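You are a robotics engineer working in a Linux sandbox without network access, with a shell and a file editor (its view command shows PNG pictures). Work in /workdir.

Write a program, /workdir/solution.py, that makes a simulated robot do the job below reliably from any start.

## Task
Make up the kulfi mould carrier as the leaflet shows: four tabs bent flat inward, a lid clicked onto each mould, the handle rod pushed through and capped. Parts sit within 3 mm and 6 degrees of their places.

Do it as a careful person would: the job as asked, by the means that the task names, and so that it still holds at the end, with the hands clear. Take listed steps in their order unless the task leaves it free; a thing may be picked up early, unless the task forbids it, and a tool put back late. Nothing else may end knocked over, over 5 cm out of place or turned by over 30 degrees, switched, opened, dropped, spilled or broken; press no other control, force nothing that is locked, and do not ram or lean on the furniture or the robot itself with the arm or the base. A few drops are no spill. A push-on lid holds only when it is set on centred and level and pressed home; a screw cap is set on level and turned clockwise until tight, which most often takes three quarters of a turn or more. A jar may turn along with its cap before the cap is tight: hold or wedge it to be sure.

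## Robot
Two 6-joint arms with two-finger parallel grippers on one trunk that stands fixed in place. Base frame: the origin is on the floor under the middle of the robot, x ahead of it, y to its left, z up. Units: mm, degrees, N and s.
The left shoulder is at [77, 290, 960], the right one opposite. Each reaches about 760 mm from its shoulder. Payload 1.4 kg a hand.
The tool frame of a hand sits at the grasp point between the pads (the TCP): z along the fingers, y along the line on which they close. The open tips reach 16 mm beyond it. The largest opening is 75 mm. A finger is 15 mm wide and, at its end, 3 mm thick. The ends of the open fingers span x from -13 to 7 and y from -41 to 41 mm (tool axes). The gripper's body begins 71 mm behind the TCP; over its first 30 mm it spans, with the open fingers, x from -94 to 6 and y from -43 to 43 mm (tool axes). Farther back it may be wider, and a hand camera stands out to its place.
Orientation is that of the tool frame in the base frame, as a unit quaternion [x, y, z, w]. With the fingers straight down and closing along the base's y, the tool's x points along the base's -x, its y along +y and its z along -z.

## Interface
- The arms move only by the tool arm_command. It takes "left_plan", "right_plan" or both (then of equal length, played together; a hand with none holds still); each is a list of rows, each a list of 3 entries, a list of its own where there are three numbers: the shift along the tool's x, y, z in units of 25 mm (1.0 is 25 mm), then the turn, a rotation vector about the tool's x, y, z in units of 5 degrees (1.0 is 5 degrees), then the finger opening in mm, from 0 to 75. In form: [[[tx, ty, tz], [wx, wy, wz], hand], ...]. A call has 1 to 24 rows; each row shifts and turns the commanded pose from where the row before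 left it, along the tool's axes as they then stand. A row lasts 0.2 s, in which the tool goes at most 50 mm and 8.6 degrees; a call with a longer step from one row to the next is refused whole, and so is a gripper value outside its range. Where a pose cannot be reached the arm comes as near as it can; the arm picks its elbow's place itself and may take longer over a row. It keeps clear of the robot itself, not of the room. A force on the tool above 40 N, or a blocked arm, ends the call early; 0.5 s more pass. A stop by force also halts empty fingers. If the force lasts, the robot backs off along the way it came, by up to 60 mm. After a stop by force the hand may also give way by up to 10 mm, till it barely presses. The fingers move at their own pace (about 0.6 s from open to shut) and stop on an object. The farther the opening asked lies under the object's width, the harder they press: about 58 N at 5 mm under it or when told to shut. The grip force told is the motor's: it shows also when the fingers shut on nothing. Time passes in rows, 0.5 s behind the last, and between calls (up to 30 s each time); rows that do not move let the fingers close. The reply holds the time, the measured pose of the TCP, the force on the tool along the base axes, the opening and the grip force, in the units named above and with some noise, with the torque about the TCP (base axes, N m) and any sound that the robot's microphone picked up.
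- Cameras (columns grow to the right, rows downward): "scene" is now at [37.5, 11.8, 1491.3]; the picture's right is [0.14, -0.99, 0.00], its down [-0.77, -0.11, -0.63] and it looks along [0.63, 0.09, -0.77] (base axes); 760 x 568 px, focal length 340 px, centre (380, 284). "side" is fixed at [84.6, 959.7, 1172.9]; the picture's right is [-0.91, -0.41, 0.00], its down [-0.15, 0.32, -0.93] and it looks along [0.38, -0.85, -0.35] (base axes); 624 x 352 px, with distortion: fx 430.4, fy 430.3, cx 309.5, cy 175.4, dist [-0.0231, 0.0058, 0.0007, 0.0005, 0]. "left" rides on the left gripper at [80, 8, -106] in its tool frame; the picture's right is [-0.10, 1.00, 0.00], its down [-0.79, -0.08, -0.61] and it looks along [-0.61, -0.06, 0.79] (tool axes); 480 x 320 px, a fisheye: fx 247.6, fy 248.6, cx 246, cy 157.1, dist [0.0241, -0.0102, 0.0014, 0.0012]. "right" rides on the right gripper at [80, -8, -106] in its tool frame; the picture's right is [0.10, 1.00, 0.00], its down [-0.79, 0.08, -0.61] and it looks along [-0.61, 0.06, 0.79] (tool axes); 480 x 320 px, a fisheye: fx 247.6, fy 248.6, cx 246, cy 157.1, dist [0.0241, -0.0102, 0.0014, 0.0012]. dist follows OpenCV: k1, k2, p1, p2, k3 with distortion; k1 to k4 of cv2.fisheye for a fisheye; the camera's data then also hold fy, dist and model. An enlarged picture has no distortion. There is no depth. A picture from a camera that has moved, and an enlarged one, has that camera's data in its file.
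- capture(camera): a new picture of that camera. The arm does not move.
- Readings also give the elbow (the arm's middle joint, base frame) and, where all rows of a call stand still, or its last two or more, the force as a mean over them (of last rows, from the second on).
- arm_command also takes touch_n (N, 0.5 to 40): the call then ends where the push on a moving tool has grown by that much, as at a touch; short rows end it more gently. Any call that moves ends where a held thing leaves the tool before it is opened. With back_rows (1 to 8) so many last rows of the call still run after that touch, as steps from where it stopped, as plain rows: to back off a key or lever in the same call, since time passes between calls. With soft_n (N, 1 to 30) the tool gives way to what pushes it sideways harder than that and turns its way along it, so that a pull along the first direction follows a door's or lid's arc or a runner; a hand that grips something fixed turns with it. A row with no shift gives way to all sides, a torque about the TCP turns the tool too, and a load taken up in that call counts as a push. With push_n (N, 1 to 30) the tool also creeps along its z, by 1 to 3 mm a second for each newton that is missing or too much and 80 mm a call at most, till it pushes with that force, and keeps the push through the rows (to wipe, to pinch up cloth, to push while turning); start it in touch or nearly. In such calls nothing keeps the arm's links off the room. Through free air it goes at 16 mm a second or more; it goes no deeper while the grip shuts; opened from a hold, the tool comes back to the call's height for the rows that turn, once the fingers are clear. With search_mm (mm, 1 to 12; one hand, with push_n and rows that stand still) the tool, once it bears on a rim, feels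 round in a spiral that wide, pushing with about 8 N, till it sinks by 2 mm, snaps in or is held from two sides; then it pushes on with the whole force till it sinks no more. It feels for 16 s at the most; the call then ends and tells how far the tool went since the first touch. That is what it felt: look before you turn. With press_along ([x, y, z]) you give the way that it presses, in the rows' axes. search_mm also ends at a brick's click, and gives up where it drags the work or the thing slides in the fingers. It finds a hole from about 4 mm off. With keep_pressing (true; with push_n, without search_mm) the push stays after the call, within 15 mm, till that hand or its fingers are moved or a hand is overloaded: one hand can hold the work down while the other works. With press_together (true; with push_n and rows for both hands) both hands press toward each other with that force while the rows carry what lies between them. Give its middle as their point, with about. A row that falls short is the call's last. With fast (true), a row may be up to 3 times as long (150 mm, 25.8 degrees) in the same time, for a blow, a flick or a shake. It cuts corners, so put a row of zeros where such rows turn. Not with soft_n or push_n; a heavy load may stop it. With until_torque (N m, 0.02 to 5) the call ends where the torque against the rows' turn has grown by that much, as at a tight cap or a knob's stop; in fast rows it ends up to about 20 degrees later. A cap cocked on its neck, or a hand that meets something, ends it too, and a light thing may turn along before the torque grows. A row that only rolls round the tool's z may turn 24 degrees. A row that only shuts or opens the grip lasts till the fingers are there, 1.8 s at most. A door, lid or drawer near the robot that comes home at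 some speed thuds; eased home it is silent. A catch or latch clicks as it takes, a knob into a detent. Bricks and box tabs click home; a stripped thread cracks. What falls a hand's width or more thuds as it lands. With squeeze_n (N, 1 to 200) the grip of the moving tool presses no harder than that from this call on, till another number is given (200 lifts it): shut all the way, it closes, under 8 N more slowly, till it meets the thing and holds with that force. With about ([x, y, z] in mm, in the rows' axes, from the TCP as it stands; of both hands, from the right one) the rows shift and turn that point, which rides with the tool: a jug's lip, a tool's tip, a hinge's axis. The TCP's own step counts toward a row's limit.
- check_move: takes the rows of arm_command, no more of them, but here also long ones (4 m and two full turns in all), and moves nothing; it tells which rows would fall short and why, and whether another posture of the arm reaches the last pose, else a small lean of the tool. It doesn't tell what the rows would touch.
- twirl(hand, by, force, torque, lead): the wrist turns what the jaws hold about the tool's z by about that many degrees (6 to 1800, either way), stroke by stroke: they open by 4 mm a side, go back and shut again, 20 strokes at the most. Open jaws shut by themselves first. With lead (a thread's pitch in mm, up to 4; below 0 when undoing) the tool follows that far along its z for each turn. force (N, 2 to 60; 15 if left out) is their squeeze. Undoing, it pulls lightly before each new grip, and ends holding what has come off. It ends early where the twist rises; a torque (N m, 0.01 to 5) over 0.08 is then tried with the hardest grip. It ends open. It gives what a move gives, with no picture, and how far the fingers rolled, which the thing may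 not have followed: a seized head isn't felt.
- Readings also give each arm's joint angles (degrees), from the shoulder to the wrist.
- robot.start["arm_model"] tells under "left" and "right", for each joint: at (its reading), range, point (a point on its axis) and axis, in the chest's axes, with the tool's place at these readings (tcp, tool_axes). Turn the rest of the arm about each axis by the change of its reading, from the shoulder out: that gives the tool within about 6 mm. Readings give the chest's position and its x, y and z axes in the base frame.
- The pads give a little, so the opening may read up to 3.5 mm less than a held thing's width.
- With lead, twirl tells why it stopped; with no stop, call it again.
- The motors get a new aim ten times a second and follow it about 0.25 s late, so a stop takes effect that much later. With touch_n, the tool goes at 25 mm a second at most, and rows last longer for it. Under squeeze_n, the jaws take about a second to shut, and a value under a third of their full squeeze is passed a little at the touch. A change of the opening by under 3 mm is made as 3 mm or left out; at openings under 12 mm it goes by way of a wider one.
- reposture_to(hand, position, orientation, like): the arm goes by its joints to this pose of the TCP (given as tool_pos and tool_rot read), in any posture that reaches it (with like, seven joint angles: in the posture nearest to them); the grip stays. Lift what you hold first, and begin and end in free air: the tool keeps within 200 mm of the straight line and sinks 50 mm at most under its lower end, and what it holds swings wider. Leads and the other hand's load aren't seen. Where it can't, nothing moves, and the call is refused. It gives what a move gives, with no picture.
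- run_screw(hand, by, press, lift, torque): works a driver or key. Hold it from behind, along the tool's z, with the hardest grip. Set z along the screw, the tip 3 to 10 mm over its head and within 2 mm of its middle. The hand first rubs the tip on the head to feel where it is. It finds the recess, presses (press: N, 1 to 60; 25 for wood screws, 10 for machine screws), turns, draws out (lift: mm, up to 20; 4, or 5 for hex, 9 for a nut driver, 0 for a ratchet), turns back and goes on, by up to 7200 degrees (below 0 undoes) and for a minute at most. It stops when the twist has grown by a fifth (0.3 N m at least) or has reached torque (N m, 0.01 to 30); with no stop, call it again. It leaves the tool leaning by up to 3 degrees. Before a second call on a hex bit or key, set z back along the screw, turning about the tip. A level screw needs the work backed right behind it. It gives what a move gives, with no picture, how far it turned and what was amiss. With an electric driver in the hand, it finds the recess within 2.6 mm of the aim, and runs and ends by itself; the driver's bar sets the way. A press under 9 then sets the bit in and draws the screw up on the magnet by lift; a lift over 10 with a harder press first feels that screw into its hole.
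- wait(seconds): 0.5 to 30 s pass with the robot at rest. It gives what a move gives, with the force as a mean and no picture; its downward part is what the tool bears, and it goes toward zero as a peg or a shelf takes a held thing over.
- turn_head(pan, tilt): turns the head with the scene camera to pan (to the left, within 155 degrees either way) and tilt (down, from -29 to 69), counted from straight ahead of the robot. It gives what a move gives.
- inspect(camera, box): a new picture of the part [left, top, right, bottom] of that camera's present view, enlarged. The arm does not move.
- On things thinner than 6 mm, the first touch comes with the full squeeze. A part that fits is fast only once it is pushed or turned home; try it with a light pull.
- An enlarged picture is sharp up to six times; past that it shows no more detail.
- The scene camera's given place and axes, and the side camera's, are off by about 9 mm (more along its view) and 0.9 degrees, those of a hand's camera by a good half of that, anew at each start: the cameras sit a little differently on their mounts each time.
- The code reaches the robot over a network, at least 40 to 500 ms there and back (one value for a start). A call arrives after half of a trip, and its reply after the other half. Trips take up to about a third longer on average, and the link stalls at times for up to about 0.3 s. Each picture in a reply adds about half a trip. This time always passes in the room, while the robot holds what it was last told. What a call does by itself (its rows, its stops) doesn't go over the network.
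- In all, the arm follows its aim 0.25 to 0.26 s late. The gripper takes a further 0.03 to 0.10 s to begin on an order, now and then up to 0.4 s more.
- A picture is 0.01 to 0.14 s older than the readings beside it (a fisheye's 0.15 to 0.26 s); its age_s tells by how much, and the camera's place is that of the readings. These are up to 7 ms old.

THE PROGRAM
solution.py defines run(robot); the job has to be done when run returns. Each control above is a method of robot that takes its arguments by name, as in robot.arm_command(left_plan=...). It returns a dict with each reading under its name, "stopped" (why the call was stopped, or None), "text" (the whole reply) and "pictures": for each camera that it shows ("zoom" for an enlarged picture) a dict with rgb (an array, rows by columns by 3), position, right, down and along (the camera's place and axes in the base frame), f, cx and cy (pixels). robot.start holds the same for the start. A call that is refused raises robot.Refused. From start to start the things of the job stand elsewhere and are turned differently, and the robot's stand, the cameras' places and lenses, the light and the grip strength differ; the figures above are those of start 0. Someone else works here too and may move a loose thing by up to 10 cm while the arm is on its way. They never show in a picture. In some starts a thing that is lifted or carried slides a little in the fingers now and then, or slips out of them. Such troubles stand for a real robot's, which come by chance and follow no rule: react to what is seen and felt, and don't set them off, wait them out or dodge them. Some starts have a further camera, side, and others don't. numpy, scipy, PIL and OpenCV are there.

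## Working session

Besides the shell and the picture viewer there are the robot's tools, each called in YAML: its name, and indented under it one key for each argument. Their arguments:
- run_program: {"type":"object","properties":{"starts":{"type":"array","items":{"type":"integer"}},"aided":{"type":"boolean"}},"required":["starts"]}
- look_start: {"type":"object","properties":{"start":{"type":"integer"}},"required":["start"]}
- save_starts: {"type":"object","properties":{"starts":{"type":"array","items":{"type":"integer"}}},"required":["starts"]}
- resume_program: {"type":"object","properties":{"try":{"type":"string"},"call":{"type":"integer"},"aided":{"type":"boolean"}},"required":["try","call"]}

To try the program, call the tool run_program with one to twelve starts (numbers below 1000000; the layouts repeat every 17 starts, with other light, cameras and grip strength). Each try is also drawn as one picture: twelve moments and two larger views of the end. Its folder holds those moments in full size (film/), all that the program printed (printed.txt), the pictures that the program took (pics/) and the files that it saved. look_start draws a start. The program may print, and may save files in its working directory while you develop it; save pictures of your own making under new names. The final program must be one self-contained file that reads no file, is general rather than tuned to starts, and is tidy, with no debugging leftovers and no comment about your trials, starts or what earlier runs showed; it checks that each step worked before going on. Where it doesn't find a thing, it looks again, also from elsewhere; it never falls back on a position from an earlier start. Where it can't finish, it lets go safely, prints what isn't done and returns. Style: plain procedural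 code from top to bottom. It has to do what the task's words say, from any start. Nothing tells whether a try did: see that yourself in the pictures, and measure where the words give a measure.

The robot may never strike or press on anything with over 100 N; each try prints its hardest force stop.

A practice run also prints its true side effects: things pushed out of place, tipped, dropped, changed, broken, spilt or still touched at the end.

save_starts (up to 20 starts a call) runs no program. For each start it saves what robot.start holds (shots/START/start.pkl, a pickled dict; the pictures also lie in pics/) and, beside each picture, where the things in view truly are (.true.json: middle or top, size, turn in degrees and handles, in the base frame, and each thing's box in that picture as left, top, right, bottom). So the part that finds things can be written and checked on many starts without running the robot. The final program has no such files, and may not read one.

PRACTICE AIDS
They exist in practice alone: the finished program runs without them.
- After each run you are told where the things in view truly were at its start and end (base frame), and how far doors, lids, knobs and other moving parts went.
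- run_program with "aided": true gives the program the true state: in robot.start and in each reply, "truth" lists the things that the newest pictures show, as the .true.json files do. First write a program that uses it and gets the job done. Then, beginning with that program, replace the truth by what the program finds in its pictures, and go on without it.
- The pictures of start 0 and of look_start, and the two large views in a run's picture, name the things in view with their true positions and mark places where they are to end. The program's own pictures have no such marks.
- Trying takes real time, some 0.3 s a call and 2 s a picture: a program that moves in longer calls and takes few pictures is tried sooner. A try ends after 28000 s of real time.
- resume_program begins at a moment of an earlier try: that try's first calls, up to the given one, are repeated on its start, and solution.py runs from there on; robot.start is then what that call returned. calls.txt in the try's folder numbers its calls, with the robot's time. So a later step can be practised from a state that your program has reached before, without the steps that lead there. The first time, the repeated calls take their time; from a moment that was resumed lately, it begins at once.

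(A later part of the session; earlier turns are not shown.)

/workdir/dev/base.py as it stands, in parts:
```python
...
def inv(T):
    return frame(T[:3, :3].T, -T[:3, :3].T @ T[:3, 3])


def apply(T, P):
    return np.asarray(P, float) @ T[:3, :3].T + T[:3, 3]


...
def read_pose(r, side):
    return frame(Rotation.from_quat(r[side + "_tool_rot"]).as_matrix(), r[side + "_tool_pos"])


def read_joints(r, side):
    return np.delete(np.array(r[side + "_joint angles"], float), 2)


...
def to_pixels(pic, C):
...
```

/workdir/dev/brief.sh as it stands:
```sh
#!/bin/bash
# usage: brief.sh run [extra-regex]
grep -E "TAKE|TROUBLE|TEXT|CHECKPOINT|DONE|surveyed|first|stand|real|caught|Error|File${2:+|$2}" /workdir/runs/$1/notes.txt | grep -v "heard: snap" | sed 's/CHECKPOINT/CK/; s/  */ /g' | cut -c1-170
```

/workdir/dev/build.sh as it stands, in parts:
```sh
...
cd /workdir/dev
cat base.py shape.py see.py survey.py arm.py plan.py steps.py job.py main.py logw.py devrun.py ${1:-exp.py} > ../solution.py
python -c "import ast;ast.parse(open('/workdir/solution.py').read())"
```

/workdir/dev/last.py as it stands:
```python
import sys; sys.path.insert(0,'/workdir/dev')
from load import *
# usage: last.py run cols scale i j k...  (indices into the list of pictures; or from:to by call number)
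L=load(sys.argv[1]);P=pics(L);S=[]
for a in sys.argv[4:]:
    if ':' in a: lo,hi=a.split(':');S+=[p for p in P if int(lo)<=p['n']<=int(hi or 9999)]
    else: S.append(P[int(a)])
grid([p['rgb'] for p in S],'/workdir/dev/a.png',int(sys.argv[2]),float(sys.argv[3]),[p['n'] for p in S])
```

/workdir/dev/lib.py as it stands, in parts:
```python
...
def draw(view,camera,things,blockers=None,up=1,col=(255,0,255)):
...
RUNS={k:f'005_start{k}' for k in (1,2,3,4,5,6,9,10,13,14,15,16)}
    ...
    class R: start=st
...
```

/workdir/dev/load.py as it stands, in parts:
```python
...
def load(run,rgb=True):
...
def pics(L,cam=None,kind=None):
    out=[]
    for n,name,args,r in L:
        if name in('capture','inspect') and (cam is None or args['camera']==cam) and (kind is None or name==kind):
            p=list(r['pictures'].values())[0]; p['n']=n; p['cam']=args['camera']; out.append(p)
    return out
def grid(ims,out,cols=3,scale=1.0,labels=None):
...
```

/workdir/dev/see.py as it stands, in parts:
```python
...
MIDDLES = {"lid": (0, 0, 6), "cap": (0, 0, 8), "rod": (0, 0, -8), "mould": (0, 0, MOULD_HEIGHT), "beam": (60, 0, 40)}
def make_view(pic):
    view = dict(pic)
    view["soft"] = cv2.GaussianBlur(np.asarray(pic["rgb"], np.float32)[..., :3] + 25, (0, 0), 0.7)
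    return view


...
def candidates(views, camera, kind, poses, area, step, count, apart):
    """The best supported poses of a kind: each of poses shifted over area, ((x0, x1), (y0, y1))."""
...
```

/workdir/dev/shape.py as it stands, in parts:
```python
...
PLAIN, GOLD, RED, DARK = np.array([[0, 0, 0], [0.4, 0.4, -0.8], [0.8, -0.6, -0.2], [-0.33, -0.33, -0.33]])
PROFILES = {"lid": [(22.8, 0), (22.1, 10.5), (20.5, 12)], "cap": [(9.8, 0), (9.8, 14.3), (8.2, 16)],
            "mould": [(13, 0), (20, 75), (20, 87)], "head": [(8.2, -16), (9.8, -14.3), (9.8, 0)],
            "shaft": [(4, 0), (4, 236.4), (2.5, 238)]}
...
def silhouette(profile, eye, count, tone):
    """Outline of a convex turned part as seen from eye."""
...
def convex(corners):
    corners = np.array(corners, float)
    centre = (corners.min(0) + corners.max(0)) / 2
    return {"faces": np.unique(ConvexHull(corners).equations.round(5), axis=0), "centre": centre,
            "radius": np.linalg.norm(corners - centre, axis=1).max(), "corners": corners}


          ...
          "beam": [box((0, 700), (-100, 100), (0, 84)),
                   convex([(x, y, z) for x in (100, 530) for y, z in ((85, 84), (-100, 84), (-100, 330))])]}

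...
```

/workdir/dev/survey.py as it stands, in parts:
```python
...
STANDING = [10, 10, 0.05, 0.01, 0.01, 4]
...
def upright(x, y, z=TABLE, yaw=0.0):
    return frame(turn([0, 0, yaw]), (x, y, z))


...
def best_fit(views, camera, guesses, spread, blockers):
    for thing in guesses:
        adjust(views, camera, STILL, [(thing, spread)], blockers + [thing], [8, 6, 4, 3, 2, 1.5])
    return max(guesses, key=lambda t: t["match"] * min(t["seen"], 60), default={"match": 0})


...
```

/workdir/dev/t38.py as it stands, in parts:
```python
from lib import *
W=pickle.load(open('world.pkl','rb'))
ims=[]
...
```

View /workdir/dev/a.png

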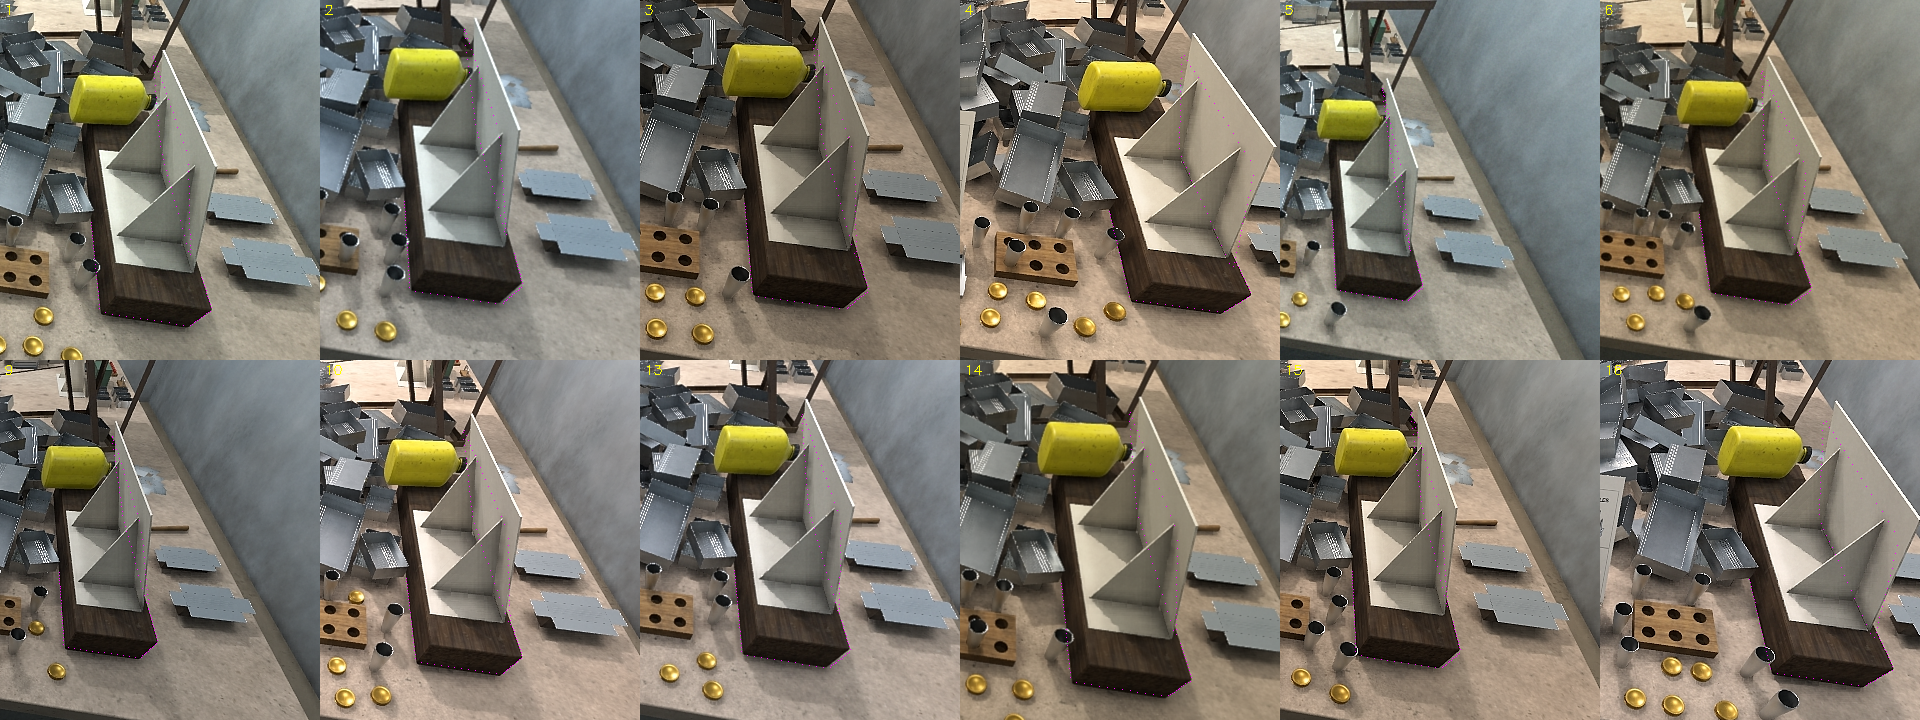

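```bash
cd /workdir/dev; cat > t39.py <<'E'
from lib import *
from scipy.optimize import least_squares
W=pickle.load(open('world.pkl','rb'))
ks=list(W)
# pixel picks in the montage (cell 320x360, origin 440,20)
picks={'neartop':{1:(216,167),2:(520,131),3:(857,135),4:(1275,146),9:(152,515),10:(521,515),13:(851,515),14:(1197,526),15:(1454,505)},
'fartop':{1:(163,51),2:(475,20),3:(817,31),4:(1193,35),9:(116,422),10:(472,415),13:(806,400),14:(1141,398),15:(1419,403),16:(1836,401)},
'nearfoot':{1:(115,259),2:(428,235),3:(763,241),4:(1150,250),9:(78,606),10:(426,615),13:(754,605),14:(1089,627),15:(1371,606),16:(1789,622)},
'nearfront':{1:(195,270),2:(505,246),3:(848,249),4:(1229,257),9:(143,611),10:(505,620),13:(834,611),14:(1172,637),15:(1444,613),16:(1870,629)},
'brace':{1:(194,166),2:(500,136),3:(837,141),4:(1239,150),9:(138,516),10:(502,519),13:(832,520),14:(1172,531),15:(1438,511),16:(1885,520)}}
S={k:make_view(pics(load(RUNS[k]),'scene','capture')[0]) for k in ks}
for name,p in picks.items():
    def f(X):
        o=[]
        for k,(u,v) in p.items():
            i=ks.index(k);uv=np.array([u-320*(i%6)+440,v-360*(i//6)+20]);C,T,_=W[k];b=[t for t in T if t['kind']=='beam'][0]
            o+=list(to_pixels(S[k],apply(inv(C)@b['pose'],X))-uv)
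        return o
    r=least_squares(f,[100,0,200]);print(name,r.x,np.abs(r.fun).mean())
E
python t39.py
```

```text
neartop [ 72.36  58.15 373.7 ] 2.3327027232185866
fartop [485.58  56.78 370.03] 1.4646745032162698
nearfoot [78.21 95.73 96.5 ] 1.9767109598405
nearfront [ 85.33 -72.87  97.97] 0.919425237606427
brace [140.88  43.52 317.63] 2.362227196887467
```

```bash
cd /workdir/dev; python - <<'E'
import re
s=open('shape.py').read()
old="convex([(x, y, z) for x in (100, 530) for y, z in ((85, 84), (-100, 84), (-100, 330))])]}"
new="convex([(x, y, z) for x in (62, 510) for y, z in ((-100, 84), (102, 84), (102, 100), (70, 380), (35, 380))])]}"
assert old in s
open('shape.py','w').write(s.replace(old,new))
E
cat > t38.py <<'E'
from lib import *
W=pickle.load(open('world.pkl','rb'))
ims=[]
for k in (4,16,9,1):
    L=load(RUNS[k]);S=make_view(pics(L,'scene','capture')[0]);C,T,_=W[k]
    img=S['rgb'].copy()
    for y in range(500,1101,100):
        for x in range(300,901,100):
            u,v=to_pixels(S,apply(inv(C),(x,y,760)));cv2.circle(img,(int(u),int(v)),1,(255,0,255) if y!=700 else (0,0,255),-1)
    ims.append(img[:400,:450])
grid(ims,'a.png',4,1,[4,16,9,1])
E
python t38.py; ./brief.sh 026_start2 | tail -42
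```

```text
[7] first {}
[24] TAKE left lid [374. 46. 760.] tilt 10 merit 7.5 [366. 340. 760.]
[39] TAKE left pan [469. 175. 760.] tilt 15 merit 7.0 [400. 130. 760.]
[55] CK placepan 133.80_404.3_206.2
[55] TAKE left plate [547. 458. 771.] tilt 16 merit 7.5 [399. 131. 811.]
[84] CK fitplate 174.60_403.0_206.2
[171] stand (np.float64(0.9464285714285714), array([565.91, 541.95, 760. ]))
[171] surveyed {}
[172] CK takestock 360.70_207.0_208.6
[172] TAKE right mould [551. -92. 766.] tilt 40 merit 4.9 [437. 187. 761.]
[204] TAKE right mould [ 483. -189. 760.] tilt 40 merit 5.3 [370. 189. 761.]
[230] TAKE right mould [ 576. -201. 760.] tilt 40 merit 4.9 [436. 132. 762.]
[252] TAKE right mould [ 670. -189. 760.] tilt 40 merit 4.9 [368. 131. 762.]
[274] TAKE left mould [689. 58. 760.] tilt 55 merit 0.1 [434. 73. 762.]
[298] TAKE right mould [689. -14. 760.] tilt 55 merit 3.3 [370. 71. 762.]
[322] CK setmoulds 614.20_206.9_360.7
[322] TAKE left lid [365. 339. 760.] tilt 10 merit 7.3 [435. 188. 839.]
[346] TAKE left lid [458. 299. 760.] tilt 10 merit 6.5 [371. 189. 839.]
[370] TAKE left lid [ 397. -107. 760.] tilt 20 merit 6.5 [436. 130. 839.]
[393] TAKE right lid [ 385. -189. 760.] tilt 20 merit 6.5 [370. 131. 839.]
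[413] TAKE right lid [479. -33. 760.] tilt 20 merit 6.7 [434. 72. 839.]
[435] TROUBLE something is in the way of the right hand ['make_up', 'wrapped', 'press_lids', 'press_lid', 'enter', 'arrive']
[453] surveyed {}
[454] CK rec1 848.00_205.7_207.8
[454] TAKE right lid [478. -35. 760.] tilt 20 merit 6.8 [435. 71. 839.]
[483] TAKE left lid [346. -28. 760.] tilt 10 merit 3.8 [369. 72. 839.]
[505] CK presslids 947.30_371.4_206.3
[505] TAKE left rod [414. 642. 780.] tilt 16 merit 6.4 [404. 241. 894.]
[555] TROUBLE the rod is not to be seen at the ear ['make_up', 'wrapped', 'push_rod', 'thread_eye', 'sight_load', 'end_shift']
[572] TROUBLE the carrier is not where it was ['recover', 'survey_again', 'find_carrier']
[577] surveyed {}
[578] CK rec3 1048.70_206.8_207.4
[578] TAKE left rod [412. 644. 779.] tilt 16 merit 6.5 [406. 265. 894.]
[656] CK pushrod 1141.10_408.5_306.5
[656] TAKE left cap [477. 532. 760.] tilt 10 merit 8.0 [386. -80. 760.]
[674] TAKE right cap [386. -80. 760.] tilt 0 merit 2.1 [403. 38. 894.]
[707] DONE [True, True, True, True, True, True, True, True, True, True, True]
[708] real 2477.682923078537
```

View /workdir/dev/a.png

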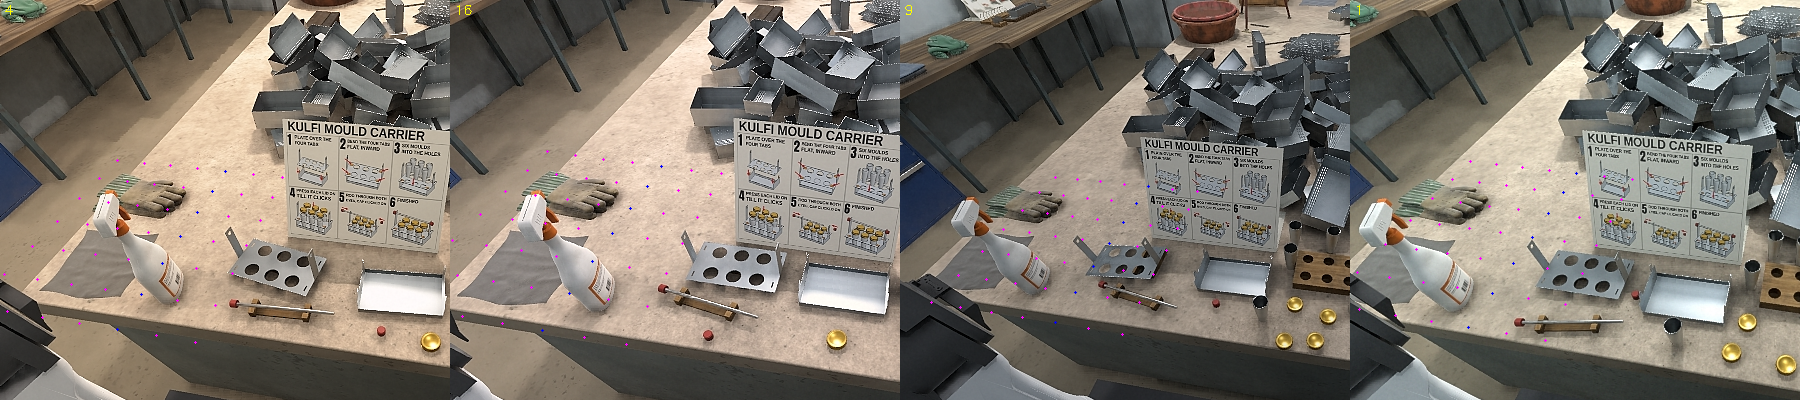

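```bash
cd /workdir/dev; awk -F'[][]' '$2>=425 && $2<=436' ../runs/026_start2/notes.txt | cut -c1-200; echo; awk -F'[][]' '$2>=512 && $2<=573' ../runs/026_start2/notes.txt | sed 's/  */ /g' | cut -c1-170; python - <<'E'
import sys; sys.path.insert(0,'/workdir/dev')
from load import *
L=load('026_start2',False)
from collections import Counter
c=Counter(x[1] for x in L);print(c)
rows=sum(len(x[2].get('left_plan') or x[2].get('right_plan') or []) for x in L if x[1]=='arm_command');print('rows',rows,rows*.2+c['arm_command']*.5,L[-1][3]['time'])
print(Counter(tuple(x[3]['pictures']) for x in L))
for x in L[425:437]:
    if x[1]=='arm_command': print(x[0],len(x[2].get('right_plan',[])),x[3]['right_tool_pos'],x[3]['right_force'],x[3]['right_joint angles'])
E
```

```text
[435] TROUBLE something is in the way of the right hand ['make_up', 'wrapped', 'press_lids', 'press_lid', 'enter', 'arrive']

[516] load rod 0.85 [ 0.81 0.22 -2.07 -0.01 1.52 0. ]
[516] look l 0.96/96 [-0.83 -1.45 -0.92 -0.2 0.09 -0.04]
[519] head | plate 0.78/51 [-0.71 -0.87 -0.03 0.02 -0. -0.09]
[523] on plate 0.97/30 [-1.66 1.88 1.18]
[523] on plate 0.76/46 [-0.33 -0.09 -0.01]
[523] end [ 0.49 -1.22 2.63] [0.4 0.67]
[523] end [ 0.42 -1.97 2.87] [0.56 0.79]
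[525] before eye [-0.54 -2.67 -0.64]
[527] head | plate 0.84/45 [ 0.04 0.1 -0.01 0.02 -0.01 0.01]
[529] on plate 1.00/24 [-2.36 2.13 1.21]
[529] on plate 0.70/40 [-0.55 -0.03 -0.17]
[529] end [-0.74 0.01 0.41] [0.27 0.61]
[529] end [-0.81 0.51 0.65] [0.48 0.69]
[529] eye [ 0.51 7.96 -0.84] [-0.24 -7.9 -0.84 -0.4 0.05 -0.06]
[531] along [ 0.89 -0.47 0.57] [ 1.1 1.6 -0.8]
[532] along [ 0.13 -0.05 0.22] [ 1.7 0.9 -0.5]
[533] along [-0.32 0.1 0.76] [ 1.9 0.8 -1.4]
[534] along [-0.17 -0.49 0.49] [ 1.7 0.9 -1.2]
[535] along [ 2.21 -0.82 1.22] [ 1.3 0.4 -1.6]
[536] head | plate 0.91/197 [-0.04 0.17 -0.26 -0.06 -0.01 0.59]
[539] on plate 0.73/30 [-3.79 -0.87 3.26]
[539] on plate 0.91/96 [ 0.45 0.13 -1.09]
[539] end [ 0.66 -0.01 -2.31] [0.3 0.63]
[539] end [-1.13 0.49 -1.52] [0.4 0.71]
[547] before eye [-0.05 -3.29 0.27]
[549] head | plate 0.88/188 [ 0.34 -1.45 0.16 0.09 -0.01 0.04]
[551] on plate 0.67/27 [-3.58 -2.43 5.61]
[551] on plate 0.91/86 [ 0.02 0.03 -0.41]
[551] end [-1.41 6.02 2.68] [0.14 0.61]
[551] end [-1.23 4.51 1.18] [0.24 0.62]
[551] eye [ 1.66 3.26 -2.02] [ 0.6 -3.16 -0.14 -0.52 -0.25 -0.55]
[555] on plate 0.50/30 [-5.5 3.27 2.31]
[555] on plate 0.21/85 [-0.29 2.71 0.84]
[555] TROUBLE the rod is not to be seen at the ear ['make_up', 'wrapped', 'push_rod', 'thread_eye', 'sight_load', 'end_shift']
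[562] load rod 0.84 [ 4.98 -0.19 0.28 0.23 4.23 -0.07]
[562] look l 0.78/37 [-0.6 -1.49 -1.05 -0.1 0.14 -0.12]
[564] set down [ 0.56 0.16 -1.13 -0.26 -0.03 0.01]
[572] head | plate 0.36/206 [-11.9 16.98 -0.04 0.02 -0. -1.01]
[572] TROUBLE the carrier is not where it was ['recover', 'survey_again', 'find_carrier']
Counter({'arm_command': 575, 'inspect': 63, 'capture': 58, 'wait': 11, 'start': 1, 'turn_head': 1})Traceback (most recent call last):
  File "<stdin>", line 6, in <module>
KeyError: 'time'
```

```bash
cd /workdir/dev; awk -F'[][]' '$2>=413 && $2<=436' ../runs/026_start2/notes.txt | cut -c1-200;  python - <<'E'
import sys; sys.path.insert(0,'/workdir/dev')
from lib import *
L=load('026_start2',False)
from collections import Counter
c=Counter(x[1] for x in L)
rows=sum(len(x[2].get('left_plan') or x[2].get('right_plan') or []) for x in L if x[1]=='arm_command');print('rows',rows,rows*.2+c['arm_command']*.5,L[-2][3].get('time'))
print(Counter((x[1],tuple(x[3]['pictures'])) for x in L))
def show(side,a,b):
  for x in L[a:b]:
    if x[1]=='arm_command' and side+'_plan' in x[2]:
        pl=x[2][side+'_plan'];R=read_pose(x[3],side)[:3,:3]
        print(x[0],len(pl),R@np.sum([r[0] for r in pl],0)*25,x[3][side+'_tool_pos'],x[3][side+'_force'],read_joints(x[3],side))
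    else: print(x[0],x[1])
show('right',421,437);show('left',535,554)
E
```

```text
[413] TAKE right lid [479. -33. 760.] tilt 20 merit 6.7 [434.  72. 839.]
[416] look r 0.97/202 [ 0.32 -0.04  0.11  0.03  0.03 -0.01] | lid 0.63/54 [-0.71  0.29 -0.   -0.    0.    0.  ]
[424] load lid 0.89 [ 0.74  0.18  0.33  0.19 -0.74  0.01]
[424] look r 0.94/284 [ 0.04 -0.27 -0.79 -0.09  0.05  0.02] | plate 0.91/130 [ 0.71 -0.2   0.08  0.02  0.    0.11]
[435] TROUBLE something is in the way of the right hand ['make_up', 'wrapped', 'press_lids', 'press_lid', 'enter', 'arrive']
rows 3762 1039.9 1247.8
Counter({('arm_command', ()): 575, ('inspect', ('zoom',)): 63, ('capture', ('left',)): 34, ('capture', ('right',)): 23, ('wait', ()): 11, ('start', ('scene', 'right', 'left', 'side')): 1, ('turn_head', ()): 1, ('capture', ('scene',)): 1})
421 2 [0. 0. 0.] [475.7, -25.1, 781.2] [-0.1, -0.3, 1.2] [33.1 50.5 78.3 30.2 92.2 13.3]
422 6 [ 0.86 -0.11 40.5 ] [473.0, -26.7, 815.4] [0.5, 0.4, -0.9] [33.1 47.4 75.4 37.  92.3 13.3]
423 23 [-41.3   73.54  74.89] [430.6, 76.7, 898.1] [-10.3, -10.2, -2.5] [44.9 53.  46.4 59.4 90.4  8.2]
424 capture
425 5 [  0.74   2.08 -22.22] [432.9, 80.4, 877.5] [7.3, 6.6, 0.9] [45.  54.5 48.3 56.2 90.4  7.9]
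426 2 [-1.24 -1.45 -0.73] [430.5, 78.0, 869.4] [3.1, 2.3, 0.8] [45.  54.4 50.1 55.2 90.4  7.9]
427 2 [0.82 0.57 5.04] [432.1, 79.7, 878.5] [-0.8, -1.3, 0.1] [45.1 54.4 48.2 56.6 90.4  7.9]
428 2 [-0.49 -0.97 -1.6 ] [430.4, 78.6, 874.1] [-0.2, -1.2, -1.5] [45.1 54.4 49.2 56.  90.4  7.9]
429 2 [ 1.15 -0.16  1.29] [432.2, 77.8, 877.6] [-10.2, -10.7, -2.8] [44.9 54.5 48.2 56.9 90.5  7.9]
430 2 [-0.16  0.25 -1.35] [432.0, 78.8, 877.7] [1.2, 1.4, -0.1] [45.  54.5 48.1 56.8 90.4  7.9]
431 2 [-0.09 -0.37 -0.9 ] [432.2, 79.0, 876.9] [1.6, 0.7, 0.9] [45.  54.5 48.3 56.6 90.4  7.8]
432 2 [-0.4  -0.43 -0.29] [429.8, 78.0, 872.4] [-7.7, -8.2, -1.7] [45.1 54.5 49.4 56.1 90.4  7.9]
433 2 [1.7  0.35 2.58] [433.5, 79.7, 881.3] [-1.7, -1.4, 0.0] [44.9 54.6 47.2 57.2 90.4  7.8]
434 2 [-0.82 -1.8  -3.74] [431.2, 76.7, 871.8] [2.7, 2.6, 0.3] [44.9 54.6 49.2 56.2 90.4  7.8]
435 4 [-1.15  1.88 21.97] [431.1, 77.6, 894.1] [-1.0, -0.4, -0.5] [45.  54.1 45.3 59.9 90.4  7.9]
436 wait
535 6 [ -0.48 -33.54   0.19] [405.1, 321.7, 903.8] [1.3, 0.4, -1.6] [-12.3   7.6 115.9  42.2  86.7  77.8]
536 inspect
537 5 [ -1.25 -28.8   -0.41] [403.6, 293.2, 903.1] [2.0, 0.7, -1.9] [ -7.1   5.9 118.1  41.2  88.1  83.8]
538 inspect
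539 inspect
540 6 [  0.12 -22.14   0.14] [402.7, 272.7, 902.7] [1.6, 0.7, -2.5] [ -3.1   5.1 119.1  40.7  89.5  87.9]
541 2 [ 1.33 -0.85  0.8 ] [402.6, 271.9, 902.8] [0.1, 1.8, -1.7] [ -2.9   5.1 119.1  40.7  89.4  88.2]
542 2 [1.39 0.45 0.72] [402.9, 272.8, 902.3] [-0.7, -0.4, -1.6] [ -3.4   5.3 119.   40.8  88.8  88.2]
543 2 [ 0.81 -0.54  1.35] [402.8, 272.5, 902.3] [0.3, -0.4, -1.7] [ -3.3   5.3 119.   40.8  88.8  88.2]
544 2 [ 0.71 -0.58  1.42] [402.1, 272.2, 903.0] [-1.7, -1.2, -3.2] [ -3.3   5.3 118.8  41.3  88.8  88.2]
545 2 [ 0.98 -0.64  0.66] [402.0, 271.8, 903.0] [-2.2, 0.0, -2.9] [ -3.2   5.5 118.5  41.7  88.8  88.3]
546 2 [ 1.31 -0.32  0.45] [402.6, 271.4, 903.4] [-2.0, 0.2, -3.3] [ -3.2   5.5 118.5  41.5  88.7  88. ]
547 2 [0.85 0.11 0.18] [403.6, 271.5, 902.9] [1.5, 0.0, -2.5] [ -3.2   5.4 118.9  40.8  88.7  88.1]
548 7 [  0.13 -12.89   0.52] [404.6, 258.3, 904.0] [1.9, 0.6, -2.9] [ -0.7   5.2 118.9  40.5  89.3  90.1]
549 inspect
550 inspect
551 inspect
552 6 [ 0.69 23.76  0.77] [404.2, 277.1, 904.3] [-2.7, -1.8, -4.0] [ -4.4   5.4 118.6  40.9  88.2  86.9]
553 3 [ 0.25 10.77  0.03] [405.2, 286.7, 904.4] [-0.7, -1.3, -3.9] [ -5.9   5.8 118.1  41.1  88.3  85.6]
```

```bash
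cd /workdir/dev; python last.py 026_start2 3 0.8 538:539 550:551 554:555
```

```text
(no output)
```

View /workdir/dev/a.png

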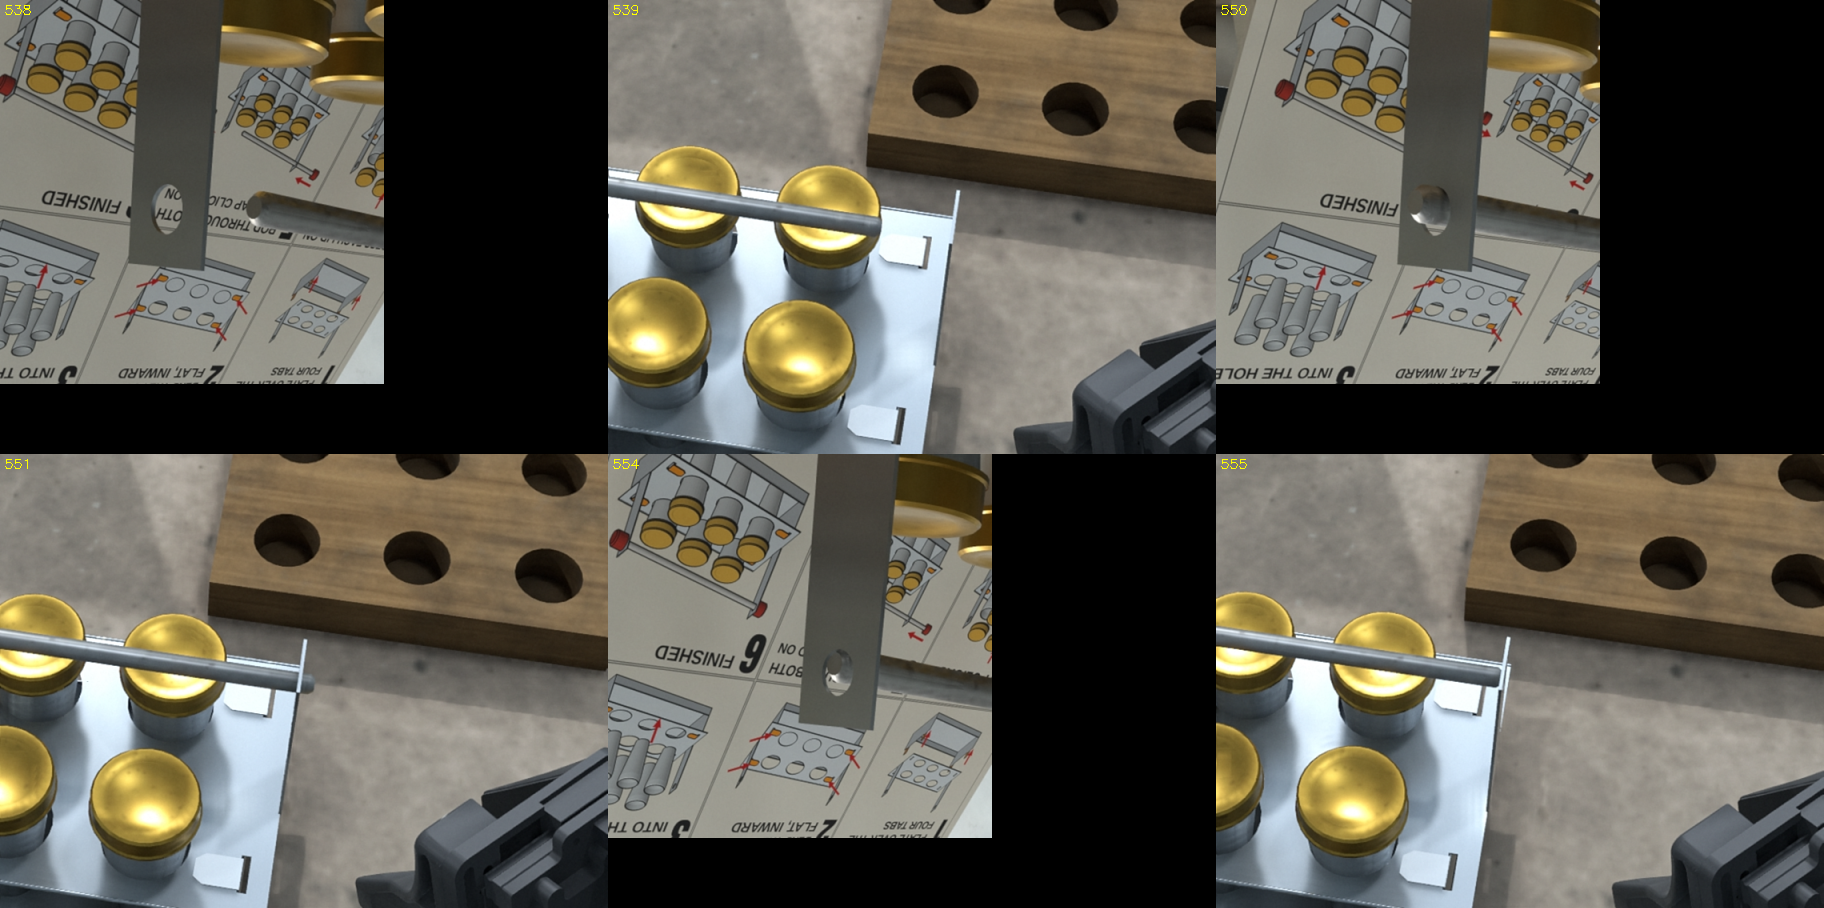

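```bash
cd /workdir/dev; awk -F'[][]' '$2>=386 && $2<=412' ../runs/026_start1/notes.txt | sed 's/  */ /g'| cut -c1-200; python last.py 026_start1 2 1 386:400; for r in 026_start1 026_start2; do grep " load " ../runs/$r/notes.txt | sed 's/  */ /g' | awk '{printf "%s; ", $0}' | sed 's/load //g' | cut -c1-1800; echo; done
```

```text
[386] CHECKPOINT setmoulds 692.00_201.7_367.0
[386] TAKE left lid [334. -57. 760.] tilt 10 merit 7.2 [427. 223. 839.]
[392] look l 0.92/206 [ 1.16 1.17 -0.29 0.19 -0.08 0.09] | lid 0.83/54 [ 0.96 -0.96 -0. -0. 0. -0. ]
[400] TROUBLE the fingers missed the lid ['make_up', 'wrapped', 'press_lids', 'press_lid', 'take', 'take']
[408] head | plate 0.92/207 [ 0.26 0.14 -0.22 -0.03 -0. 0.28]
[408] surveyed {}
[409] CHECKPOINT rec1 739.60_202.0_209.1
[409] TAKE left lid [387. -81. 760.] tilt 10 merit 7.2 [427. 223. 839.]
[412] look l 0.99/334 [-0.23 0.72 -1.01 0.21 0.03 -0.02] | lid 0.89/54 [ 0.13 0.27 -0. -0. 0. -0. ]
[36] lid 0.88 [-0.42 0.05 -3.17 -0.09 0.89 0. ]; [55] lid 0.89 [ 0.68 0.14 1.45 -0.19 -1.01 -0.01]; [74] mould 0.95 [ 2.64 0.08 -0.59 -0.21 -1.05 -0.03]; [92] pan 0.95 [ 0.81 -0.37 -0.25 0.05 -0.58 0.46]; [115] plate 0.93 [-0.17 -0.02 -0.07 0.21 -0.19 0.26]; [232] mould 0.88 [ 3.2 0.12 -0.48 -0.26 -1.15 -0.05]; [254] mould 0.91 [ 1.93 0.33 -0.71 0.01 -0.61 -0. ]; [288] mould 0.87 [ 1.65 -0.02 -0.38 -0.18 -0.06 -0. ]; [320] mould 0.87 [ 1.98 0.15 0.17 -0.1 -0.74 -0.01]; [347] mould 0.67 [ 1.13 0.23 0.76 -0.24 0.15 0. ]; [376] mould 0.63 [ 0.6 -0.07 -0.16 0. 2.27 0. ]; [419] lid 0.96 [-0.1 0.22 -0.54 -0.04 -0.89 -0. ]; [425] lid 0.83 [-0.01 0.09 -0.01 -0.04 -0.79 -0. ]; [432] lid 0.88 [ 0.08 0.04 -0.01 -0.03 0.21 0. ]; [455] lid 0.88 [-1.04 0.16 -0.79 -0.05 0.57 0. ]; [468] lid 0.98 [ 0.1 0.05 -0.15 0.07 1.69 -0.01]; [492] lid 0.96 [-1.19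 0.34 0.19 0.02 -0.78 0. ]; [500] lid 0.94 [-0.04 0.16 0.01 0.13 1.03 -0.01]; [522] lid 0.67 [-1.46 0.17 -0.04 0.06 0.53 -0. ]; [536] lid 0.71 [ 3.81 0.06 -1.67 -0.26 -3.09 0.03]; [544] lid 0.80 [-3.25 -0.13 1.39 0.15 2.74 0.05]; [565] lid 0.71 [ 0.21 0.26 0.56 -0.3 -0.88 -0.01]; [572] lid 0.82 [ 0.75 0.03 -0.34 0.01 -0.22 0. ]; [580] lid 0.88 [ 0.35 0.05 0. 0.08 -2.68 0.01]; [607] lid 0.73 [-0.84 0.07 1.08 -0.12 -0.86 -0.01]; [632] rod 0.79 [ 0.13 0.01 0.71 -0.17 0.57 0.01]; [683] cap 1.00 [ 0.12 0.13 0.04 -0.06 0.23 0. ]; 

[34] lid 0.74 [ 0.46 -0.01 -1.27 -0.02 3.12 0. ]; [48] pan 0.89 [ 0.1 2.09 -0.22 0.16 -0.15 -0.67]; [70] plate 0.90 [-0.32 1.71 0.87 -0.22 -0.11 -0.55]; [187] mould 0.91 [ 1.79 -0.1 0.04 -0.31 -0.48 -0.02]; [217] mould 0.86 [ 1.59 0.49 0.98 -0.04 -0.13 -0.01]; [242] mould 0.86 [ 0.8 0.11 -1.08 -0.21 -0.61 -0.02]; [265] mould 0.90 [-0.79 0.29 -0.38 -0.13 -0.16 -0.01]; [286] mould 0.74 [ 1.42 0.2 1.67 -0.24 0.49 0.02]; [312] mould 0.71 [-0.39 0.15 0.39 -0.27 0.81 0.02]; [333] lid 1.00 [ 0.28 -0.04 -0.83 -0.13 -0.94 -0.01]; [358] lid 0.96 [ 0.69 -0.01 0.12 -0.17 -0.68 -0.01]; [381] lid 0.93 [-0.04 0.02 0.66 -0.18 -0.44 -0. ]; [405] lid 0.74 [-0.22 0.14 0.82 -0.07 -0.74 -0. ]; [424] lid 0.89 [ 0.74 0.18 0.33 0.19 -0.74 0.01]; [438] lid 0.74 [ 0.38 0.15 -1.34 -0.21 4.41 0.04]; [464] lid 0.87 [-0.31 0.13 -0.03 -0.02 -0.74 -0. ]; [474] lid 0.93 [-0.15 0.03 0.11 0.08 -0.23 0. ]; [495] lid 0.93 [-0.04 -0.01 0.19 -0.2 -0.68 -0.01]; [516] rod 0.85 [ 0.81 0.22 -2.07 -0.01 1.52 0. ]; [562] rod 0.84 [ 4.98 -0.19 0.28 0.23 4.23 -0.07]; [588] rod 0.86 [ 0.73 -0.03 -2.85 0.31 2.16 -0.07]; [669] cap 1.00 [ 1.53 0.1 -0.49 -0.04 0.43 0. ]; 
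```

View /workdir/dev/a.png

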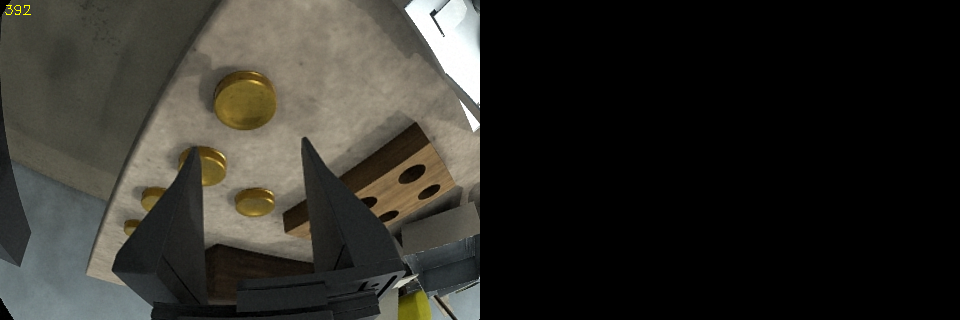

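```bash
cd /workdir/dev; for r in 026_start1 026_start2; do grep -E "lid down|lid pressed|mould caught|mould down|sweep|cap on|cap pressed" ../runs/$r/notes.txt | sed 's/  */ /g' | cut -c1-90; echo; done; python - <<'E'
import sys; sys.path.insert(0,'/workdir/dev')
from lib import *
L=load('026_start1',False)
def show(side,a,b):
  for x in L[a:b]:
    if x[1]=='arm_command' and side+'_plan' in x[2]:
        pl=x[2][side+'_plan'];R=read_pose(x[3],side)[:3,:3]
        print(x[0],len(pl),R@np.sum([r[0] for r in pl],0)*25,x[3][side+'_tool_pos'],x[3][side+'_force'],x[3][side+'_width'])
    else: print(x[0],x[1])
show('left',392,401);show('left',418,440)
E
```

```text
[120] sweep 0 [-1.31 0.99 11.2 0.39 0.33 -0.06]
[241] mould down [ 1.13 -0.57 -0.15 0.21 0.06 0.06]
[266] mould down [ 0.47 0.08 -0.09 -0.17 -0.45 -0.05]
[303] mould down [ 0.07 0.25 0.61 0.25 -0.18 -0.09]
[332] mould down [0.07 0.67 0.43 0.01 0.01 0.06]
[355] mould down [ 0.49 0.01 0.22 -0.15 -0.22 -0.12]
[382] mould down [ 0.33 0.68 0.14 0.43 -0.18 0.24]
[423] lid down [-0.85 0.04 8.86 -0.27 -0.14 0.3 ]
[430] lid down [-0.3 -0.33 8.24 -0.11 -0.48 -0.03]
[437] lid down [-0.23 -0.76 0.09 -0.33 -0.57 -0.04]
[438] lid pressed True [-0.1 -0.97 -0.57 -0.4 -0.41 -0.06]
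[466] lid down [ 1.64 0.95 8.19 0.88 -0.7 0.09]
[476] lid down [-0.12 -2.21 -0.21 -0.26 0.32 -0.14]
[477] lid pressed True [ 0.36 -2.57 0.06 -0.24 0.26 -0.24]
[498] lid down [ 0.12 -0.6 8.72 -0.51 -0.27 -0.06]
[506] lid down [-0.65 0.36 0.8 0.09 0.12 -0.01]
[507] lid pressed True [-0.75 0.31 -0.15 0.07 -0.15 0.05]
[534] lid down [ 1.13 0.49 8.8 0.46 -0.34 -0.03]
[542] lid down [ 2.01 3.28 6.74 0.63 -0.45 0.07]
[548] lid down [-0.37 -1.74 0.45 0.01 -0.41 0.18]
[549] lid pressed True [-1.43 -1.21 -1.13 -0.35 0.23 0.26]
[570] lid down [ 1.26 -3.61 7.12 -1.3 -0.72 -0.13]
[578] lid down [ 2.94 -1.85 6.33 -0.46 -1.27 -0.09]
[586] lid down [-0.37 0.94 -0.19 0.15 -0.05 0.09]
[587] lid pressed True [ 0.08 0.4 -0.81 -0.03 -0.17 0.11]
[615] lid down [ 0.9 -0.01 0.68 0.17 -0.1 -0.19]
[616] lid pressed True [ 0.01 0.44 -1.03 0.12 0.32 -0.12]
[717] cap on [-0.17 0.07 1.04] [-0.44 -0.88 -0.14 -0.11 -0.01 0.17]
[718] cap pressed 12 True [-0.48 -0.65 1.2 ] [-0.66 -0.85 -0.33 0.3 -0.25 0.1 ]

[78] sweep 0 [-1.58 -0.37 13.3 0.29 0.82 -0.22]
[201] mould down [ 0.88 1.51 2.6 0.26 -0.27 0.16]
[227] mould down [ 0.48 0.4 -0.47 0.44 -0.19 -0.19]
[249] mould down [0.9 1.83 0.16 0.11 0.09 0.23]
[271] mould down [ 0.48 0.07 -0.71 0.1 0.2 0.02]
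[295] mould down [ 0.49 -0.1 -0.12 -0.03 -0.15 0.08]
[318] mould down [-0.13 0.42 -0.38 0.05 0.18 -0.02]
[342] lid down [-0.39 -0.56 0.81 -0.15 0.01 0.08]
[343] lid pressed True [-1.14 -0.29 -0.94 -0.02 0.39 0.14]
[366] lid down [-0.74 -0.49 0.47 -0.03 0.03 0.18]
[367] lid pressed True [ 0.06 -0.57 -0.54 -0.07 -0.28 0.11]
[389] lid down [-1.61 0.34 0.99 0.36 0.34 0.01]
[390] lid pressed True [-1.35 -0.23 0.37 0.06 -0.1 -0.15]
[409] lid down [-0.77 2.06 -0.42 -0.06 -0.2 -0.09]
[410] lid pressed True [-0.72 1.89 -0.7 -0.11 -0.21 -0.36]
[472] lid down [ 1.76 -0.49 7.51 0.25 -0.96 -0.02]
[479] lid down [ 1.14 0.95 -0.37 0.19 -0.05 -0.14]
[480] lid pressed True [ 0.05 0.18 -0.69 -0.23 0.28 -0.44]
[500] lid down [-0.51 -0.3 0.32 0.03 -0.06 0. ]
[501] lid pressed True [-0.21 -0.19 -0.58 0.2 0.02 0.07]
[699] cap on [0.5 0.96 1.48] [ 0.46 0.89 -3.46 -0.37 0.43 -0.19]
[700] cap pressed 12 True [-1.45 -0.07 0.68] [ 0.12 1.42 -3.78 -0.07 0.32 0.18]

392 capture
393 4 [ -1.94  -1.99 -24.42] [328.8, -57.8, 803.7] [-1.0, 1.7, -0.1] 59.7
394 2 [ 0.46 -1.75  0.75] [329.3, -59.1, 801.9] [0.2, 0.1, 1.1] 59.7
395 5 [ -0.62  -0.45 -19.53] [329.2, -60.7, 785.2] [1.0, 0.0, 0.4] 59.7
396 2 [-0.26  1.08 -2.29] [329.6, -59.8, 783.4] [0.5, -1.2, 2.0] 59.7
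397 2 [-0.23  0.52 -0.77] [328.1, -58.8, 781.6] [-0.5, 0.1, 0.2] 59.7
398 2 [ 1.15 -0.97  0.82] [328.7, -59.6, 783.1] [-1.0, 2.0, 0.2] 59.7
399 2 [0. 0. 0.] [328.6, -59.7, 781.9] [0.3, -0.6, -0.1] 0.0
400 2 [0. 0. 0.] [328.1, -59.0, 780.8] [1.9, -0.6, -0.5] 60.0
418 23 [ 14.42 304.09  72.69] [423.1, 221.0, 895.4] [0.0, 0.3, 1.2] 44.7
419 capture
420 5 [  1.01   4.27 -22.32] [425.1, 225.3, 873.3] [2.0, 0.2, 1.3] 44.7
421 3 [-0.91 -0.69 -4.19] [425.1, 225.9, 869.1] [1.6, -1.2, 1.3] 44.7
422 3 [-1.07 -1.89 -4.05] [424.2, 223.9, 868.8] [2.0, 0.4, 3.5] 44.7
423 4 [ -2.45   2.29 -12.39] [424.0, 224.7, 868.4] [1.4, 0.0, 7.8] 44.7
424 8 [ 4.18 -0.61 34.53] [423.3, 226.0, 883.5] [-0.9, 0.0, -1.2] 44.7
425 capture
426 3 [  0.87  -2.99 -10.01] [426.2, 222.7, 879.0] [-0.3, 0.2, 0.2] 44.7
427 2 [-1.61  0.2  -4.43] [423.9, 222.9, 872.6] [-0.9, -0.6, 0.7] 44.7
428 3 [ 0.24  0.02 -3.09] [425.4, 222.9, 869.8] [-0.6, -0.2, 1.3] 44.7
429 3 [-1.19  0.14 -4.25] [424.7, 222.2, 869.1] [2.6, 0.4, 3.3] 44.7
430 4 [ -1.9    0.71 -12.13] [424.5, 222.6, 868.2] [-0.3, -0.2, 7.9] 44.7
431 8 [ 3.84 -0.58 34.54] [424.1, 223.3, 882.9] [-0.3, -0.6, -1.4] 44.7
432 capture
433 3 [-0.12  0.29 -9.26] [425.2, 223.7, 877.0] [1.1, 0.1, 0.8] 44.7
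434 2 [-1.11 -0.34 -2.62] [424.1, 223.4, 874.4] [0.2, 0.4, 1.0] 44.7
435 3 [-0.19  0.34 -4.96] [422.8, 223.5, 869.3] [1.3, -0.2, 0.5] 44.7
436 3 [ 1.4   0.31 -3.68] [423.9, 223.3, 865.6] [-0.1, 0.4, -0.7] 44.7
437 4 [ -4.76  -0.23 -12.67] [423.7, 222.7, 859.8] [1.6, -0.3, 5.0] 44.7
438 22 [ 0.95 -0.15  3.28] [424.1, 222.7, 859.0] [0.8, -0.3, 2.4] 44.7
439 2 [ 1.89 -1.27  3.17] [423.5, 221.8, 859.4] [2.0, -0.6, 0.6] 44.7
```

```bash
cd /workdir/dev; cat > t38.py <<'E'
from lib import *
W=pickle.load(open('world.pkl','rb'))
ims=[]
prof=[(43,3),(44,125),(16,225)]
PROFILES['bottle']=prof;MIDDLES['bottle']=(0,0,100)
_o=outline
def outline(kind,eye):
    return silhouette(prof,eye,24,-DARK) if kind=='bottle' else _o(kind,eye)
for k in W:
    L=load(RUNS[k]);S=make_view(pics(L,'scene','capture')[0]);C,T,_=W[k]
    beam=[t for t in T if t['kind']=='beam'][0]
    G=candidates([S],C,'bottle',[upright(0,0)],((300,700),(500,1100)),6,4,30)
    t=best_fit([S],C,G,STANDING,[])
    print(k,[round(g['support'],2) for g in G],t['pose'][:3,3],apply(inv(beam['pose']),t['pose'][:3,3]),'%.2f'%t['match'])
    u,v=to_pixels(S,apply(inv(C)@t['pose'],(0,0,130))).astype(int);u=max(u,70)
    img=draw(S,C,[t],[],up=2)
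    for z in (250,280,310):
        a=(to_pixels(S,apply(inv(C)@t['pose'],(0,0,z)))*2).astype(int);cv2.circle(img,tuple(a),2,(0,0,255),-1)
    ims.append(img[2*v-170:2*v+130,2*u-140:2*u+130])
grid(ims,'a.png',6,1,list(W))
E
sed -i "s/^for k in W:/SOLIDS['bottle']=[drum(prof)]\nfor k in W:/" t38.py; python t38.py
```

```text
1 [np.float64(0.0), np.float64(0.0)] [300. 500. 760.] [-170.32  892.21   -0.  ] 0.00
2 [np.float64(0.0), np.float64(0.0)] [300. 500. 760.] [-209.71  845.56    0.  ] 0.00
3 [np.float64(0.0), np.float64(0.0)] [300. 500. 760.] [-234.44  888.4     0.  ] 0.00
4 [np.float64(0.0), np.float64(0.0)] [300. 500. 760.] [-218.97 1039.     -0.  ] 0.00
5 [np.float64(0.0), np.float64(0.0)] [300. 500. 760.] [-223.05  839.52    0.  ] 0.00
6 [np.float64(0.0), np.float64(0.0)] [300. 500. 760.] [-227.28  952.13   -0.  ] 0.00
9 [np.float64(0.0), np.float64(0.0)] [300. 500. 760.] [-211.42  836.23    0.  ] 0.00
10 [np.float64(0.0), np.float64(0.0)] [300. 500. 760.] [-209.11  888.25   -0.  ] 0.00
13 [np.float64(0.0), np.float64(0.0)] [300. 500. 760.] [-218.04  896.3     0.  ] 0.00
14 [np.float64(0.0), np.float64(0.0)] [300. 500. 760.] [-160.36  895.86   -0.  ] 0.00
15 [np.float64(0.0), np.float64(0.0)] [300. 500. 760.] [-207.84  840.97    0.  ] 0.00
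16 [np.float64(0.0), np.float64(0.0)] [300. 500. 760.] [-198.68 1051.72   -0.  ] 0.00
```

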